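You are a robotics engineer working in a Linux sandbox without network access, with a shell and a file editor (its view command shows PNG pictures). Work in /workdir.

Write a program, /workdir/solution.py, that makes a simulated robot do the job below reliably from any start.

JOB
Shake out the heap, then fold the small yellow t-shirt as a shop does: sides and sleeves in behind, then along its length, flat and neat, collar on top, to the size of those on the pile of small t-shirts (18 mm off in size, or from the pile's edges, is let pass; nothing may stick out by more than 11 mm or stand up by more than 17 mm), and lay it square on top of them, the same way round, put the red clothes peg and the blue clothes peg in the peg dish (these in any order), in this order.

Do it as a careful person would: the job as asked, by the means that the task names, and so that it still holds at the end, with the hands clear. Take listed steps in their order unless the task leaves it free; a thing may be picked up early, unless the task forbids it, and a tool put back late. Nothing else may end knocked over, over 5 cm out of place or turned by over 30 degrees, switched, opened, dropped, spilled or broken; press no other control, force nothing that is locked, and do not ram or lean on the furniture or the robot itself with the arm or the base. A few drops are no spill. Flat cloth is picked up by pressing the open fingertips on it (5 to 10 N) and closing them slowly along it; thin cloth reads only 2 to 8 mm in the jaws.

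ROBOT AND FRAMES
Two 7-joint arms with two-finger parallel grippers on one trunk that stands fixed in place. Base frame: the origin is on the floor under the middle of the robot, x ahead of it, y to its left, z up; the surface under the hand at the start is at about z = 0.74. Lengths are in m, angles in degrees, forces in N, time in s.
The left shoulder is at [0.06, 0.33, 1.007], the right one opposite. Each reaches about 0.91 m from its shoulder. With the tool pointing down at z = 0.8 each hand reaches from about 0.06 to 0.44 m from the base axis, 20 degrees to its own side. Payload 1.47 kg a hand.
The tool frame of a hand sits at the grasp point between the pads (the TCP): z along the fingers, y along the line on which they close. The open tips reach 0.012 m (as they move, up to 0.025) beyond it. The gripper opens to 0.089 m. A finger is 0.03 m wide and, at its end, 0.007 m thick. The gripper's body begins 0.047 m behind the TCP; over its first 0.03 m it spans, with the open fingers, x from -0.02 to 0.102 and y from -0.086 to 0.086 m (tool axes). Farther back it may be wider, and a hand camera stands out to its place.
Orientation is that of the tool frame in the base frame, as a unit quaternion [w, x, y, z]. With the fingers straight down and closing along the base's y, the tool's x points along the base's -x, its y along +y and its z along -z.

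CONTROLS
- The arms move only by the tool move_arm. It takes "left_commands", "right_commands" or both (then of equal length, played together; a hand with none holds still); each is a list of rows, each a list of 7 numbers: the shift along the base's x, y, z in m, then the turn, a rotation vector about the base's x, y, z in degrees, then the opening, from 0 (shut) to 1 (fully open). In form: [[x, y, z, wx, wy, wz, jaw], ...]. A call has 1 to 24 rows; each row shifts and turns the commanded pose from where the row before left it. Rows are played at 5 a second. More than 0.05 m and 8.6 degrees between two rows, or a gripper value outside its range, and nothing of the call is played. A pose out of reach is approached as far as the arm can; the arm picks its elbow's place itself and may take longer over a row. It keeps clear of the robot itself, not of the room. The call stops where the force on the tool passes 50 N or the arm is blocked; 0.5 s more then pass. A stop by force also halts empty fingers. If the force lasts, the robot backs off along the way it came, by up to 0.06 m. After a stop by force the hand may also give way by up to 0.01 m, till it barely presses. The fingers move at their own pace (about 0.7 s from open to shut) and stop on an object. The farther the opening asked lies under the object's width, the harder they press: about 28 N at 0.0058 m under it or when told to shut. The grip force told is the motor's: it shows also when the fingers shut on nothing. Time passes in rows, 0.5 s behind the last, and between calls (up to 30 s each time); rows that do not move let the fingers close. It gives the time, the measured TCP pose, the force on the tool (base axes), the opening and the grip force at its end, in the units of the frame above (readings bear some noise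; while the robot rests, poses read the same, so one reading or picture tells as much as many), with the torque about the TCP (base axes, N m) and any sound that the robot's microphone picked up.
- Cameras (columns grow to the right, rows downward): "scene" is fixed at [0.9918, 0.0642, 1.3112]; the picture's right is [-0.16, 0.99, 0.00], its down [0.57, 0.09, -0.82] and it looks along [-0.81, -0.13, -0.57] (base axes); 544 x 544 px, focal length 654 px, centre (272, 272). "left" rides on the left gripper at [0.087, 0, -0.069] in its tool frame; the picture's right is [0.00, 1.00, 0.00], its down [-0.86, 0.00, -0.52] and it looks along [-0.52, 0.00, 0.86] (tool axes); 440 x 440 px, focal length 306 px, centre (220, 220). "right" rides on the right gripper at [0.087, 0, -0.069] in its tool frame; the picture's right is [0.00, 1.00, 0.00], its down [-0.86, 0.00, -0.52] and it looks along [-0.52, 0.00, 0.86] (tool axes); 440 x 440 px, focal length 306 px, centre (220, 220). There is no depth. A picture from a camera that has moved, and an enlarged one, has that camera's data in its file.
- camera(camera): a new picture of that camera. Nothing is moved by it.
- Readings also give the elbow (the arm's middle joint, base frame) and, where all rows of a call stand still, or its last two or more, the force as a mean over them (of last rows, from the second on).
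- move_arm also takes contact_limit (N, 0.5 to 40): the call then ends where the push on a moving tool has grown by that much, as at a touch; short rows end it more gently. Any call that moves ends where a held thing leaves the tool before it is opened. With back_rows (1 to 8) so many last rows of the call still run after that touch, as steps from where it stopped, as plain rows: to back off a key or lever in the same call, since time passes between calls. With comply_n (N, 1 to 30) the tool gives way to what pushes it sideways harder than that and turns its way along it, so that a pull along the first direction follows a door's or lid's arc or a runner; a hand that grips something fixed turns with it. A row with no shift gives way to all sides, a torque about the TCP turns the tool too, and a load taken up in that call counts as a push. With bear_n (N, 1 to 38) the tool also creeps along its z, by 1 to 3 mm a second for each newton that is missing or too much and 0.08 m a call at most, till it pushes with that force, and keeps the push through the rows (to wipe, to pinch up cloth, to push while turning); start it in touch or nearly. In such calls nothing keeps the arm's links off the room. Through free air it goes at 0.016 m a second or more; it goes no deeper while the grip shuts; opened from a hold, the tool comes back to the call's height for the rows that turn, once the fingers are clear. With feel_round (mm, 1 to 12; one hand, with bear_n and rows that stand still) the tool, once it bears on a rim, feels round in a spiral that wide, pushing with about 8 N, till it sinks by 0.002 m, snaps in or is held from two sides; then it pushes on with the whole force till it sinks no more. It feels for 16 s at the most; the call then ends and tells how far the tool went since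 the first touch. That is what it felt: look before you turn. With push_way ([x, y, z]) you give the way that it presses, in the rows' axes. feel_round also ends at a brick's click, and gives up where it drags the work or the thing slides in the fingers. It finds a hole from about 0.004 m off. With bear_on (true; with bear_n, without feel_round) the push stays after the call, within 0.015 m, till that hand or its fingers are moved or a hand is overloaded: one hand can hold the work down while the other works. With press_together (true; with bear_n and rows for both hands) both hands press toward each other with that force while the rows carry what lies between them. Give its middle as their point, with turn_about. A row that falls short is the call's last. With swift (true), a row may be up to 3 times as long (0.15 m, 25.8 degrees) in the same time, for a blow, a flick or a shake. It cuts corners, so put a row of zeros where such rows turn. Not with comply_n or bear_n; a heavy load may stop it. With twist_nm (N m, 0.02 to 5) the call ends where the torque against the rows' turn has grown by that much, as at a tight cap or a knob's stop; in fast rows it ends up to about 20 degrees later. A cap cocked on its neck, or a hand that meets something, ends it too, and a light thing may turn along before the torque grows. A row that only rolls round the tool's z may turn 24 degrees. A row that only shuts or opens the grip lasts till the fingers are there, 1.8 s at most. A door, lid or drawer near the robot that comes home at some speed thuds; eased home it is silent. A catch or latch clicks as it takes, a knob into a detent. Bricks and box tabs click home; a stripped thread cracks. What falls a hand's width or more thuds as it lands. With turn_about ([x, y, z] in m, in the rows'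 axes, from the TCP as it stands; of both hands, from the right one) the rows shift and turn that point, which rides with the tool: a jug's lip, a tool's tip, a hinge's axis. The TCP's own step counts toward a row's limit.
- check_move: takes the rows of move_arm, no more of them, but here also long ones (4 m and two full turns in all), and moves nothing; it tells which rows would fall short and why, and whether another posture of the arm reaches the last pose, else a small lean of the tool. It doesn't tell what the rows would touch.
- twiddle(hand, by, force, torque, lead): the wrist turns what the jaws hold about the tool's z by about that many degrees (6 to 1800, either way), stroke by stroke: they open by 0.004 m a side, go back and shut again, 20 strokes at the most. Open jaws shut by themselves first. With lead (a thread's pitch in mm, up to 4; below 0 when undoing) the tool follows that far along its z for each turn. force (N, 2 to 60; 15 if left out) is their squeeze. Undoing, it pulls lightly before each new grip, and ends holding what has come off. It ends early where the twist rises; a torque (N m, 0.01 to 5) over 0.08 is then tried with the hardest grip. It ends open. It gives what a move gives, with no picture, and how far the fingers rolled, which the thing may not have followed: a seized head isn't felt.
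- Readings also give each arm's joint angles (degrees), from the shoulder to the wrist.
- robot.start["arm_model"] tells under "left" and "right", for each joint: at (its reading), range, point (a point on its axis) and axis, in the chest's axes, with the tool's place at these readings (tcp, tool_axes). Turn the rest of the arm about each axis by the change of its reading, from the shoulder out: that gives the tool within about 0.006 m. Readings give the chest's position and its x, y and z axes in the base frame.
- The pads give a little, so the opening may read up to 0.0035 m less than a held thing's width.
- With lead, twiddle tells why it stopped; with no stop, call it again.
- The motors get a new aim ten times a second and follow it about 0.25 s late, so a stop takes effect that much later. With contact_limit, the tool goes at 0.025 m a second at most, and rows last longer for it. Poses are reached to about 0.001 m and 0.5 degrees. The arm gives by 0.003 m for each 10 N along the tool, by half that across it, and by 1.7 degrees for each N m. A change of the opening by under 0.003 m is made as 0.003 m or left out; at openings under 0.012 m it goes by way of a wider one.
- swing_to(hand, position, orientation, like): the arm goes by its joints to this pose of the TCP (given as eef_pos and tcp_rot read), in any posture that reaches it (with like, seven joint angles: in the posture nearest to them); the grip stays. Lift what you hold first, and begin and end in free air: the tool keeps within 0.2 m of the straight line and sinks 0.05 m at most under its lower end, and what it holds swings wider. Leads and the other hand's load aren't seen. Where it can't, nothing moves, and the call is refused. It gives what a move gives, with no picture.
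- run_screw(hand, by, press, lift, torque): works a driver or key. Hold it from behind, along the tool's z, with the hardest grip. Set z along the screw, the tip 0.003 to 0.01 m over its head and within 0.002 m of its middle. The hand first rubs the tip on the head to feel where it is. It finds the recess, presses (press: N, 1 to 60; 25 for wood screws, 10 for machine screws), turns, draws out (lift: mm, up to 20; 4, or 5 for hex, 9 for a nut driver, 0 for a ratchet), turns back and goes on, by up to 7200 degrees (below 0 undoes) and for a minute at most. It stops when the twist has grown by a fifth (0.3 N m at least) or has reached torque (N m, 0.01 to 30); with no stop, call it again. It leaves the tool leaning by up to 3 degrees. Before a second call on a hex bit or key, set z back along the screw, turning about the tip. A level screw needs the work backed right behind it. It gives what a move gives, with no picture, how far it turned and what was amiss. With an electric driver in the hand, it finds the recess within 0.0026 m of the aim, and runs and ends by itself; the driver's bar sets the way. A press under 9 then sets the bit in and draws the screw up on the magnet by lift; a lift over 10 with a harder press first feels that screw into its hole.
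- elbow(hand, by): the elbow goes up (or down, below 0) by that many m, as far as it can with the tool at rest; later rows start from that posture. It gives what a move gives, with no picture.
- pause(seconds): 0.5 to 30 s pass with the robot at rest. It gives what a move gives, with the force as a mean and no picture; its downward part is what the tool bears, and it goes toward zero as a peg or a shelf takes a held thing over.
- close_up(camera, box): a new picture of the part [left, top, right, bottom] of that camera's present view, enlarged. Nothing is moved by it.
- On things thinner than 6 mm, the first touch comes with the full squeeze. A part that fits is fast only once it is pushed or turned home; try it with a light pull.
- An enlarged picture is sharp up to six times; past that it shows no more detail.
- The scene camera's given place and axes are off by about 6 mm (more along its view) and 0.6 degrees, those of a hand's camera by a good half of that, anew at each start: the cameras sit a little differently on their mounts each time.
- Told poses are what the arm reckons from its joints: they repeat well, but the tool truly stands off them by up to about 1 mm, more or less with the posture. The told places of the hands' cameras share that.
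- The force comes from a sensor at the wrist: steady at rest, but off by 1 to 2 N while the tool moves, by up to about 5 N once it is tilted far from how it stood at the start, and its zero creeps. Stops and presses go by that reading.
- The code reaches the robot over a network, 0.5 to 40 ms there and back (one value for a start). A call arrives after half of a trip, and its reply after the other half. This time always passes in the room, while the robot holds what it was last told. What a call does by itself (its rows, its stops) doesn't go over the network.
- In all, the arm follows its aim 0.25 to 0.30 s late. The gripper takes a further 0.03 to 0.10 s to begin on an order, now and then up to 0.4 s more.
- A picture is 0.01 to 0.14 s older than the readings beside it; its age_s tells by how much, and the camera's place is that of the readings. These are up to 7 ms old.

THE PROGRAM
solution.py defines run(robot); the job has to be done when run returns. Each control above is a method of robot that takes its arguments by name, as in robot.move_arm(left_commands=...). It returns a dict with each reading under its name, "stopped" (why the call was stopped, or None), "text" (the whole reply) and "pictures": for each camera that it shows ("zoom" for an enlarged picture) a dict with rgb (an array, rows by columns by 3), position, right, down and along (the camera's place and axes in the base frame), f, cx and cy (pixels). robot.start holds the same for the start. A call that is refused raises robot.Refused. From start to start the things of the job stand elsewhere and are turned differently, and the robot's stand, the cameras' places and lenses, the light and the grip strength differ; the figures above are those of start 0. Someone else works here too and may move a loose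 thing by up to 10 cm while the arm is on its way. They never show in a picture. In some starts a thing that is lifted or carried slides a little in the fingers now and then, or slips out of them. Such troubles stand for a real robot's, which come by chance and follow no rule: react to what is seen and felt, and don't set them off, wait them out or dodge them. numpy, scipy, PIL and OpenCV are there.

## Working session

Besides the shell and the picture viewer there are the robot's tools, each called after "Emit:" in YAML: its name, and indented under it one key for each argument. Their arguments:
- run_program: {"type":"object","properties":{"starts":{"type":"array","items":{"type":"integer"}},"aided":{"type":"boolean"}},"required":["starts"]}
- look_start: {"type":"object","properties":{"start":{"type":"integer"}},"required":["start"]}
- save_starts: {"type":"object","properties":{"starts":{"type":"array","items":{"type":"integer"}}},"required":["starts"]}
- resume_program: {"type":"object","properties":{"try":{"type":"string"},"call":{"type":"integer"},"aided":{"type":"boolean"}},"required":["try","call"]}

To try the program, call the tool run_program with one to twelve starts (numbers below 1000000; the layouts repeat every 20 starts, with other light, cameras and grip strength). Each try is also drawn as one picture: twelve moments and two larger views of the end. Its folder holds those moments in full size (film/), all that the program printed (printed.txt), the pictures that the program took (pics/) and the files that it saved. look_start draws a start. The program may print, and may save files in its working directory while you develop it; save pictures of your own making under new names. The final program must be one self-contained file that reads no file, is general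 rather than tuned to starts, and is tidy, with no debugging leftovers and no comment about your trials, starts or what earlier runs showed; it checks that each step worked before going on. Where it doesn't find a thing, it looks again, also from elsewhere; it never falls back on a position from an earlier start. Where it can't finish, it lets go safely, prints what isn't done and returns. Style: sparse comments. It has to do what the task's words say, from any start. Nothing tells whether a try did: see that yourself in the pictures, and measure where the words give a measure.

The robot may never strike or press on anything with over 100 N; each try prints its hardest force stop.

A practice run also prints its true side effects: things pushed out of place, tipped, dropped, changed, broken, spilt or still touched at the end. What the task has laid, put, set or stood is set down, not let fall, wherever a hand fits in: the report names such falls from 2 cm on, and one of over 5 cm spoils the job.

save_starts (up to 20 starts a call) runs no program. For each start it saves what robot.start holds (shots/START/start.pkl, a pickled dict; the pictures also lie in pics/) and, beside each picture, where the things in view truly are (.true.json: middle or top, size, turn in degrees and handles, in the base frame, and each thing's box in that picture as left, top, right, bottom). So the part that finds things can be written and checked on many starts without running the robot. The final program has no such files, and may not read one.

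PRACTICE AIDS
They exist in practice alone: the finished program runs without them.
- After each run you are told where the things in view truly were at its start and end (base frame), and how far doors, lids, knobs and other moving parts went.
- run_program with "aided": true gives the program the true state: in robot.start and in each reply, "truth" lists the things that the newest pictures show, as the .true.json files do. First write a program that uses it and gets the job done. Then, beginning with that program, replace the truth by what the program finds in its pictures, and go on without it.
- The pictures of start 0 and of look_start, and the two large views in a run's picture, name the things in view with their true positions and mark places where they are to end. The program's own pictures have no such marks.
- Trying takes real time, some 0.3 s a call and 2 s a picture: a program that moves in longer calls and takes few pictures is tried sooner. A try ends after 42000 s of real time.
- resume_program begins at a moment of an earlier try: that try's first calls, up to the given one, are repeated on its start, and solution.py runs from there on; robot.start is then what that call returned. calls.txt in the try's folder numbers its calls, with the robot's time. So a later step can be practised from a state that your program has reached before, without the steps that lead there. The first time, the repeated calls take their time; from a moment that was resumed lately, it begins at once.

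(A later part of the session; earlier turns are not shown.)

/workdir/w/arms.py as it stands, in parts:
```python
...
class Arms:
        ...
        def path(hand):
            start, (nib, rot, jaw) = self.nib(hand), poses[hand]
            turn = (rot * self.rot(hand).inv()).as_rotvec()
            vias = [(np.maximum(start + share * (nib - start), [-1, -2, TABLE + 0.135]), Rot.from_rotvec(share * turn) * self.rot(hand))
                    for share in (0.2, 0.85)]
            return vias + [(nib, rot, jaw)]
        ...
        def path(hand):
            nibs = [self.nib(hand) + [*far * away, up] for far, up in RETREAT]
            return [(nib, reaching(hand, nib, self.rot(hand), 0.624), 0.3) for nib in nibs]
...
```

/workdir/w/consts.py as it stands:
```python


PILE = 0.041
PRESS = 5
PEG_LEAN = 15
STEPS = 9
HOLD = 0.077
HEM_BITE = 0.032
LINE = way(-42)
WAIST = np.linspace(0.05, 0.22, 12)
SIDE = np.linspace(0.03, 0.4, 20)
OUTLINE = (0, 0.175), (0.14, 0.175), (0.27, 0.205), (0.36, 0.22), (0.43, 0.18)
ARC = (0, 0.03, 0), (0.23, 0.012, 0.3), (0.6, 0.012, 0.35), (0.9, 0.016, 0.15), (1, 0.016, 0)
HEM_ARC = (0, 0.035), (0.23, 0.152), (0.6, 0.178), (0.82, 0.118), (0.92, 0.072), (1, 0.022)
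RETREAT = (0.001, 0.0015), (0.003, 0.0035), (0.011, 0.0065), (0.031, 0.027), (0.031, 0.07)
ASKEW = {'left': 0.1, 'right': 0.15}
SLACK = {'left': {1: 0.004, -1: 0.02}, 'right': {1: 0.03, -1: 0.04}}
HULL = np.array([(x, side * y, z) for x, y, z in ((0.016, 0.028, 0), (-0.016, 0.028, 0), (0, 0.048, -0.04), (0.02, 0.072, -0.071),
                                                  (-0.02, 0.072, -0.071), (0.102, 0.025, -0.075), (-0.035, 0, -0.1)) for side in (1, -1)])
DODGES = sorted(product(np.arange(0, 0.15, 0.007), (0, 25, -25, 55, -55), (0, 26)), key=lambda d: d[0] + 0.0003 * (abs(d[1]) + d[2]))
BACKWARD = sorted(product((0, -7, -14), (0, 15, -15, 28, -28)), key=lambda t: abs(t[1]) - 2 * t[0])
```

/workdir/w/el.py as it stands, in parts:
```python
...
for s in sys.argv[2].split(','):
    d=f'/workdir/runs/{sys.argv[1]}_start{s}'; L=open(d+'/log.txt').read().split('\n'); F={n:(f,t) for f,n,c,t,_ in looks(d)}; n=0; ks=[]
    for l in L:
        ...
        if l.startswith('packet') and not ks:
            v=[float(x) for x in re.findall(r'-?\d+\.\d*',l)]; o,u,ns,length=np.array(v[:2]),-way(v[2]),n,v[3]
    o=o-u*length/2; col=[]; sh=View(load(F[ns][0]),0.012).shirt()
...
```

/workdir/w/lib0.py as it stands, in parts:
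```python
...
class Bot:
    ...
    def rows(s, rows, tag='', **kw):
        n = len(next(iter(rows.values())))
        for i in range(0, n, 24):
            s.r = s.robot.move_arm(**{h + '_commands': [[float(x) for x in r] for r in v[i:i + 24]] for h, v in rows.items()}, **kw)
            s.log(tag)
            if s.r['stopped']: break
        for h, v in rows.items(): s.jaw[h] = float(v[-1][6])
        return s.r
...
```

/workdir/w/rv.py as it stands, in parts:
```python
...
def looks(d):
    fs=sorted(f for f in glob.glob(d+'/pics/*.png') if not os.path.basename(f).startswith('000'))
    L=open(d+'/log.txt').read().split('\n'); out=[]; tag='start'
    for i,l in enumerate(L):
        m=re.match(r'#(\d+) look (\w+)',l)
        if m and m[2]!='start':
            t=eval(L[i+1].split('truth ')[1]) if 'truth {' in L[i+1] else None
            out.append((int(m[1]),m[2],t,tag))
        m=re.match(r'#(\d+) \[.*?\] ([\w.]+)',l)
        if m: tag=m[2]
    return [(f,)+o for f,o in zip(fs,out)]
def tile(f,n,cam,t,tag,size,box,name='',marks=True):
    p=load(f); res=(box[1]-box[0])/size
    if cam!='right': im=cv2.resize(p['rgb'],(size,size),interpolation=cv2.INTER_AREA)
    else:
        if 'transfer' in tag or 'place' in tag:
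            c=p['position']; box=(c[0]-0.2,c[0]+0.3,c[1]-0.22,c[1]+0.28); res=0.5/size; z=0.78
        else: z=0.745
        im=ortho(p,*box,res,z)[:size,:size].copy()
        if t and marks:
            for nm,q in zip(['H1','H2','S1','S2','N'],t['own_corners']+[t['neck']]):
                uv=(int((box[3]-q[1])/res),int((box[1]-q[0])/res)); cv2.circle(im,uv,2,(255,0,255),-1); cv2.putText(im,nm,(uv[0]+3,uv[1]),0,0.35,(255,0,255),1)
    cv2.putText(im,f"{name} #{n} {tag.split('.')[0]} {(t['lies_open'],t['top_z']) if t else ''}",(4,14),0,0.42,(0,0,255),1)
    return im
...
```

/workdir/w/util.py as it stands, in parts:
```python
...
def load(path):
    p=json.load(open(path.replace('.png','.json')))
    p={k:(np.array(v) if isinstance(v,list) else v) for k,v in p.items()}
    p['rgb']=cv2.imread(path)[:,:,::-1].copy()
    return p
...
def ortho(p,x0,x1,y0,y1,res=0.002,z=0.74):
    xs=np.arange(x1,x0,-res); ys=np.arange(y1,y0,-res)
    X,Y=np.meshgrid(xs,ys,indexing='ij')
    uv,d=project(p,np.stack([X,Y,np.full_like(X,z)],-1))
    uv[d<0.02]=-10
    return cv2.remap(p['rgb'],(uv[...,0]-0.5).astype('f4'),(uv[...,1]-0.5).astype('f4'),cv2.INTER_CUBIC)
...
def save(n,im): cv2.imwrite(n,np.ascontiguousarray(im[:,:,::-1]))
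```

View /workdir/w/a.png

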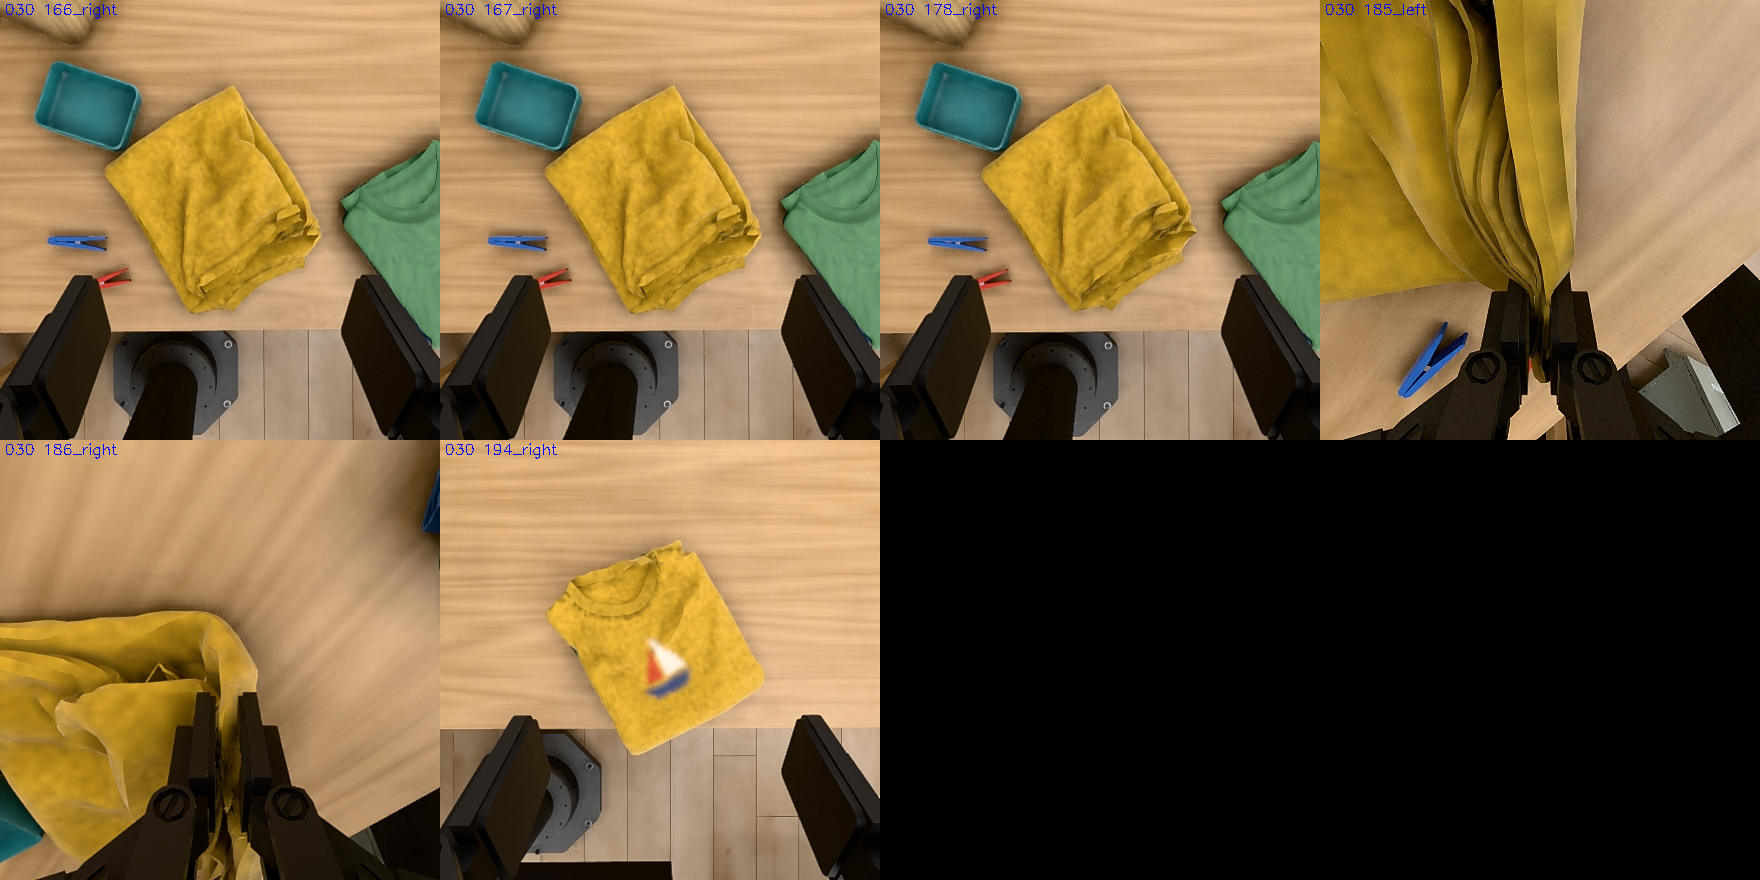

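```bash
cd /workdir; python3 - <<'E'
import re,glob
for s in (806,810,811,815,819):
    L=open(f'runs/027_start{s}/log.txt').read().split('\n'); out=[]; on=False
    for l in L:
        if 'misfit' in l: on=True
        if l.startswith('PATTED'): out.append('PAT')
        if on and l.startswith('SLIDE'): out.append('SL')
        m=re.search(r"'top_z': ([0-9.]+)",l)
        if m and on: out.append(str(round((float(m[1])-0.781)*1000)))
    print(s,' '.join(out))
E
cat w/hm.py; grep -h "pat " runs/027_start806/log.txt | cut -c1-200
```

```text
806 40 40 40 PAT 39 39 39 39 39 39 39
810 50 SL 47 SL 47 SL 43 43 43 PAT 40 40 40 40 40 40 40
811 61 SL 45 45 45 PAT 47 47 47 47 47 47 47 47 47 47
815 40 40 40 PAT 40 40 40 40 40 40 40
819 37 SL 36 36 36 PAT 36 36 36 36 36 36 36
import sys; sys.path.insert(0,'/workdir/w')
from rv import *
def hmap(pa,pb,c,W=0.32,res=0.001,zs=np.arange(0.77,0.845,0.001)):
    def grain(p):
        g=np.log(p['rgb'].astype('f4')[...,:2].mean(2)+8); q=dict(p); q['rgb']=cv2.GaussianBlur(g,(0,0),0.7)-cv2.GaussianBlur(g,(0,0),3); return q
    a,b=grain(pa),grain(pb); S=[]
    box=(c[0]-W/2,c[0]+W/2,c[1]-W/2,c[1]+W/2)
    for z in zs:
        A,B=ortho(a,*box,res,z),ortho(b,*box,res,z); bl=lambda x:cv2.GaussianBlur(x,(0,0),0.006/res)
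        S.append(bl(A*B)/np.sqrt(bl(A*A)*bl(B*B)+1e-10))
    S=np.array(S); return zs[S.argmax(0)],S.max(0),box
if __name__=='__main__':
    run=sys.argv[1]; tiles=[]
    for s in sys.argv[2].split(','):
        ls=looks(f'/workdir/runs/{run}_start{s}'); t=ls[-1][3]; c=t['centre']
        pa,pb=load(ls[-2][0]),load(ls[-1][0]); Z,Q,box=hmap(pa,pb,c)
        im=ortho(pa,*box,0.001,0.803)[:320,:320].copy(); Z=Z[:320,:320];Q=Q[:320,:320]
        r,g,b=np.moveaxis(im.astype('f4')+1,2,0); m=cv2.erode(cv2.morphologyEx(((b<0.45*g)&(r>g)).astype('u1'),cv2.MORPH_CLOSE,np.ones((61,61))),np.ones((9,9)))>0
        col=cv2.applyColorMap(np.clip((Z-0.785)/0.04*255,0,255).astype('u1'),cv2.COLORMAP_TURBO)[...,::-1].copy(); col[Q<0.35]=0
        v=Z[m&(Q>0.5)]; print(s,t['top_z'],np.percentile(v,[10,50,90,99]).round(4),m.mean())
        cv2.putText(im,f"{s} top {t['top_z']}",(4,14),0,0.5,(0,0,255),1); tiles.append(np.vstack([im,col]))
    n=5; tiles+=[tiles[0]*0]*(-len(tiles)%n)
    save('/workdir/w/a.png',np.vstack([np.hstack(tiles[i:i+n]) for i in range(0,len(tiles),n)]))
#136 [257.1s/6395] dev_shirt.pat r:[ 0.511 -0.489  0.854] F[0.  0.3 0. ] w0.089 J[-13  10  -7 125   2  45 -52]
#137 [260.2s/6466] dev_shirt.pat r:[ 0.558 -0.46   0.853] F[ 0.1  0.3 -0.2] w0.089 J[-10  16  -4 116   2  47 -47]
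```

```bash
cd /workdir; cat > w/sp.py <<'E'
import sys; sys.path.insert(0,'/workdir/w')
from rv import *
size=int(sys.argv[3]); rows=[]; W=0.62
for s in sys.argv[2].split(','):
    d=f'/workdir/runs/{sys.argv[1]}_start{s}'; L=open(d+'/log.txt').read().split('\n'); F={n:(f,t) for f,n,c,t,_ in looks(d)}; n=0; row=[]
    for i,l in enumerate(L):
        m=re.match(r'#(\d+) look',l)
        if m: n=int(m[1])
        if l.startswith('survey'): b=[float(x) for x in re.findall(r'-?\d+\.\d*',l)][3:5]
        if l.startswith(('side','strip')) and (not row or row[-1][0]!=n):
            f,t=F[n]; x0,y0=b[0]+0.24,b[1]; im=ortho(load(f),x0-W/2,x0+W/2,y0-W/2,y0+W/2,W/size,0.745)[:size,:size].copy()
            uv=lambda q:(int((y0+W/2-q[1])/W*size),int((x0+W/2-q[0])/W*size))
            if t:
                for nm,q in zip(['H','H','S','S','N'],t['own_corners']+[t['neck']]):
                    cv2.putText(im,nm,(uv(q)[0]-3,uv(q)[1]+3),0,0.4,(255,0,255),1)
            cv2.putText(im,f"{s} #{n} {l.split()[0]}",(4,12),0,0.42,(0,0,255),1); row.append((n,im))
    rows.append([r[1] for r in row])
n=max(map(len,rows)); z=np.zeros((size,size,3),'u1')
save('/workdir/w/a.png',np.vstack([np.hstack(r+[z]*(n-len(r))) for r in rows]))
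E
rm -f w/a.png; python3 w/sp.py 027 811,815,810 320
```

```text
(no output)
```

View /workdir/w/a.png

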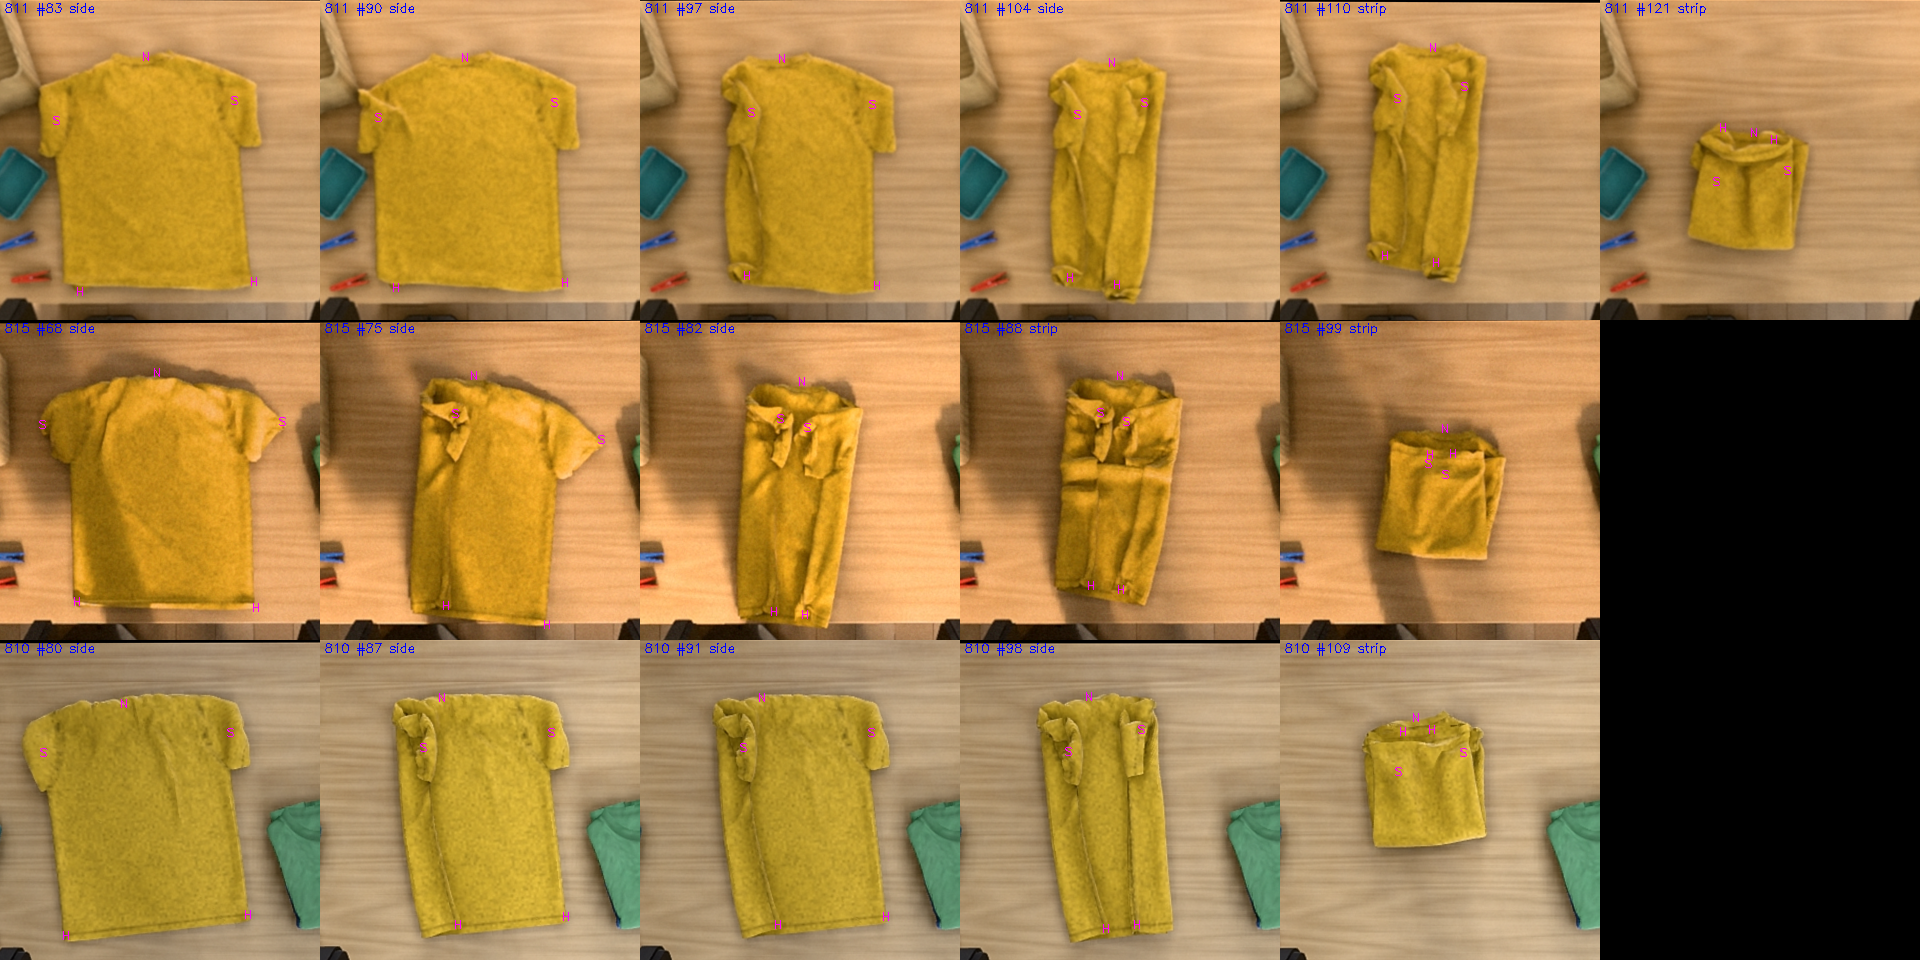

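```bash
cd /workdir; ls; ls w; wc -l w/head.py w/consts.py w/vis.py w/arms.py w/job.py w/dbg.py w/tail.py w/var.py; cat w/mk.sh; cat w/dbg.py; cat w/tail.py
```

```text
__pycache__
log.txt
pics
runs
shots
solution.py
start0
w
a.png
arms.py
arms_old.py
arms_v1.py
arms_v2.py
arms_v3.py
arms_v4.py
arms_v5.py
arms_v6.py
asd.py
b.png
consts.py
consts_v4.py
consts_v5.py
consts_v6.py
dbg.py
dbg_old.py
e1.py
e10.py
e11.py
e12.py
e2.py
e3.py
e4.py
e5.py
e6.py
e7.py
e8.py
e9.py
el.py
ends.py
ev.py
fake.py
feas.py
fin.py
fl.py
ga.py
head.py
head_v2.py
head_v3.py
head_v4.py
head_v5.py
head_v6.py
hm.py
job.py
job_v1.py
job_v2.py
job_v3.py
job_v4.py
job_v5.py
job_v6.py
kin.py
last.py
lat.py
lay.py
lg.py
lib0.py
lib1.py
lib2.py
mall.sh
mk.sh
mock.py
mock2.py
mock3.py
ov.py
pf.py
pk.py
raw.py
room.py
room2.py
rowsview.py
rv.py
seg0.py
segt.py
seq.py
sf.py
sheet.py
short.py
sp.py
st.py
starts0.png
starts1.png
starts2.png
starts3.png
strip.py
stt.py
t1.py
t_009.png
t_010.png
t_011.png
t_012.png
t_013.png
t_014.png
t_survey.py
tail.py
tri.py
tw.py
tz.py
util.py
var.py
vis.py
vis_old.py
vis_v1.py
vis_v5.py
vis_v6.py
x1.py
x2.py
x3.py
xl.sh
xs.py
xv.py
xv.sh
  137 w/head.py
   21 w/consts.py
  238 w/vis.py
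  187 w/arms.py
  710 w/job.py
   35 w/dbg.py
   12 w/tail.py
   32 w/var.py
 1372 total
cd /workdir/w; cat head.py consts.py dbg.py vis.py arms.py job.py ${1:-tail.py} > ../solution.py
import sys, time, traceback, signal
np.set_printoptions(precision=3, suppress=True, linewidth=250)
LOG = open('log.txt', 'w'); T0 = time.time(); TRUTH = {}
def say(*a): print(*[round(float(x), 4) if isinstance(x, (float, np.floating)) else x for x in a], file=LOG, flush=True)
def _dog(*a): raise SystemExit('watchdog')
try: signal.signal(signal.SIGVTALRM, _dog); signal.setitimer(signal.ITIMER_VIRTUAL, 600, 5)
except Exception as e: say('no watchdog', e)
class Spy:
    def __init__(s, robot): s.robot = robot; s.start = robot.start; s.Refused = robot.Refused; s.n = 0; s.note(robot.start); s.old = None
    def note(s, r):
        for t in r.get('truth') or []:
            if 'centre' in t:
                if 'yellow' not in t['name'] and (t['name'] not in TRUTH or norm(np.subtract(t['centre'], TRUTH[t['name']]['centre'])) > 0.003): say('   thing', t['name'], t['centre'], t.get('yaw'), t.get('tilt'))
                TRUTH[t['name']] = t
    def __getattr__(s, name):
        def call(**k):
            if time.time() - T0 > LIMIT and name == 'camera' and not getattr(s, 'late', 0): s.late = 1; raise Unfinished('real time')
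            r = getattr(s.robot, name)(**k); s.n += 1
            f = sys._getframe(1); names = []
            while f and f.f_code.co_name != 'run': names.append(f.f_code.co_name); f = f.f_back
            tag = '.'.join(n for n in names[::-1] if n not in ('play', 'move', 'flatten', 'fold'))
            if name == 'camera':
                say(f'#{s.n} look', k['camera'], tag)
                for t in r.get('truth') or []:
                    if 'yellow' in t['name']: say('   truth', {k: v for k, v in t.items() if k not in ('name', 'box')})
                s.note(r); return r
            if name in ('check_move', 'close_up'): return r
            hs = [h for h in HANDS if h + '_commands' in k or k.get('hand') == h]
            say(f"#{s.n} [{r['time_s']:.1f}s/{time.time()-T0:.0f}] {tag or 'run'}", *[f"{h[0]}:{np.array(r[h+'_eef_pos'])} F{np.array(r[h+'_force'])} {('T'+str(np.array(r[h+'_ft_torque']))+' ') if 'gather' in tag else ''}w{r[h+'_width']} J{np.round(r[h+'_joint angles']).astype(int)}" for h in hs])
            for l in r['text'].split('\n'):
                key = l.split(':')[0]
                if l and not (key.startswith(('left_', 'right_', 'chest', 'time_s', 'truth', 'stops so far', 'hardest')) or 'allow a turn' in key): say('     >', l[:260])
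            return r
        return call
LIMIT = 8500
_run = run
def run(robot):
    if 'variant' in globals(): variant(robot)
    spy = Spy(robot); jobs = []; init = Job.__init__
    Job.__init__ = lambda s, r: (init(s, r), jobs.append(s))[0]
    try: _run(spy)
    except Exception: say(traceback.format_exc())
    try:
        j = jobs[0]; spy.late = 1
        if j.load:
            for dy in (-0.06, 0.06): j.peek(j.pile + [-0.02, dy], 0.04, 0.36)
    except Exception: say(traceback.format_exc())
```

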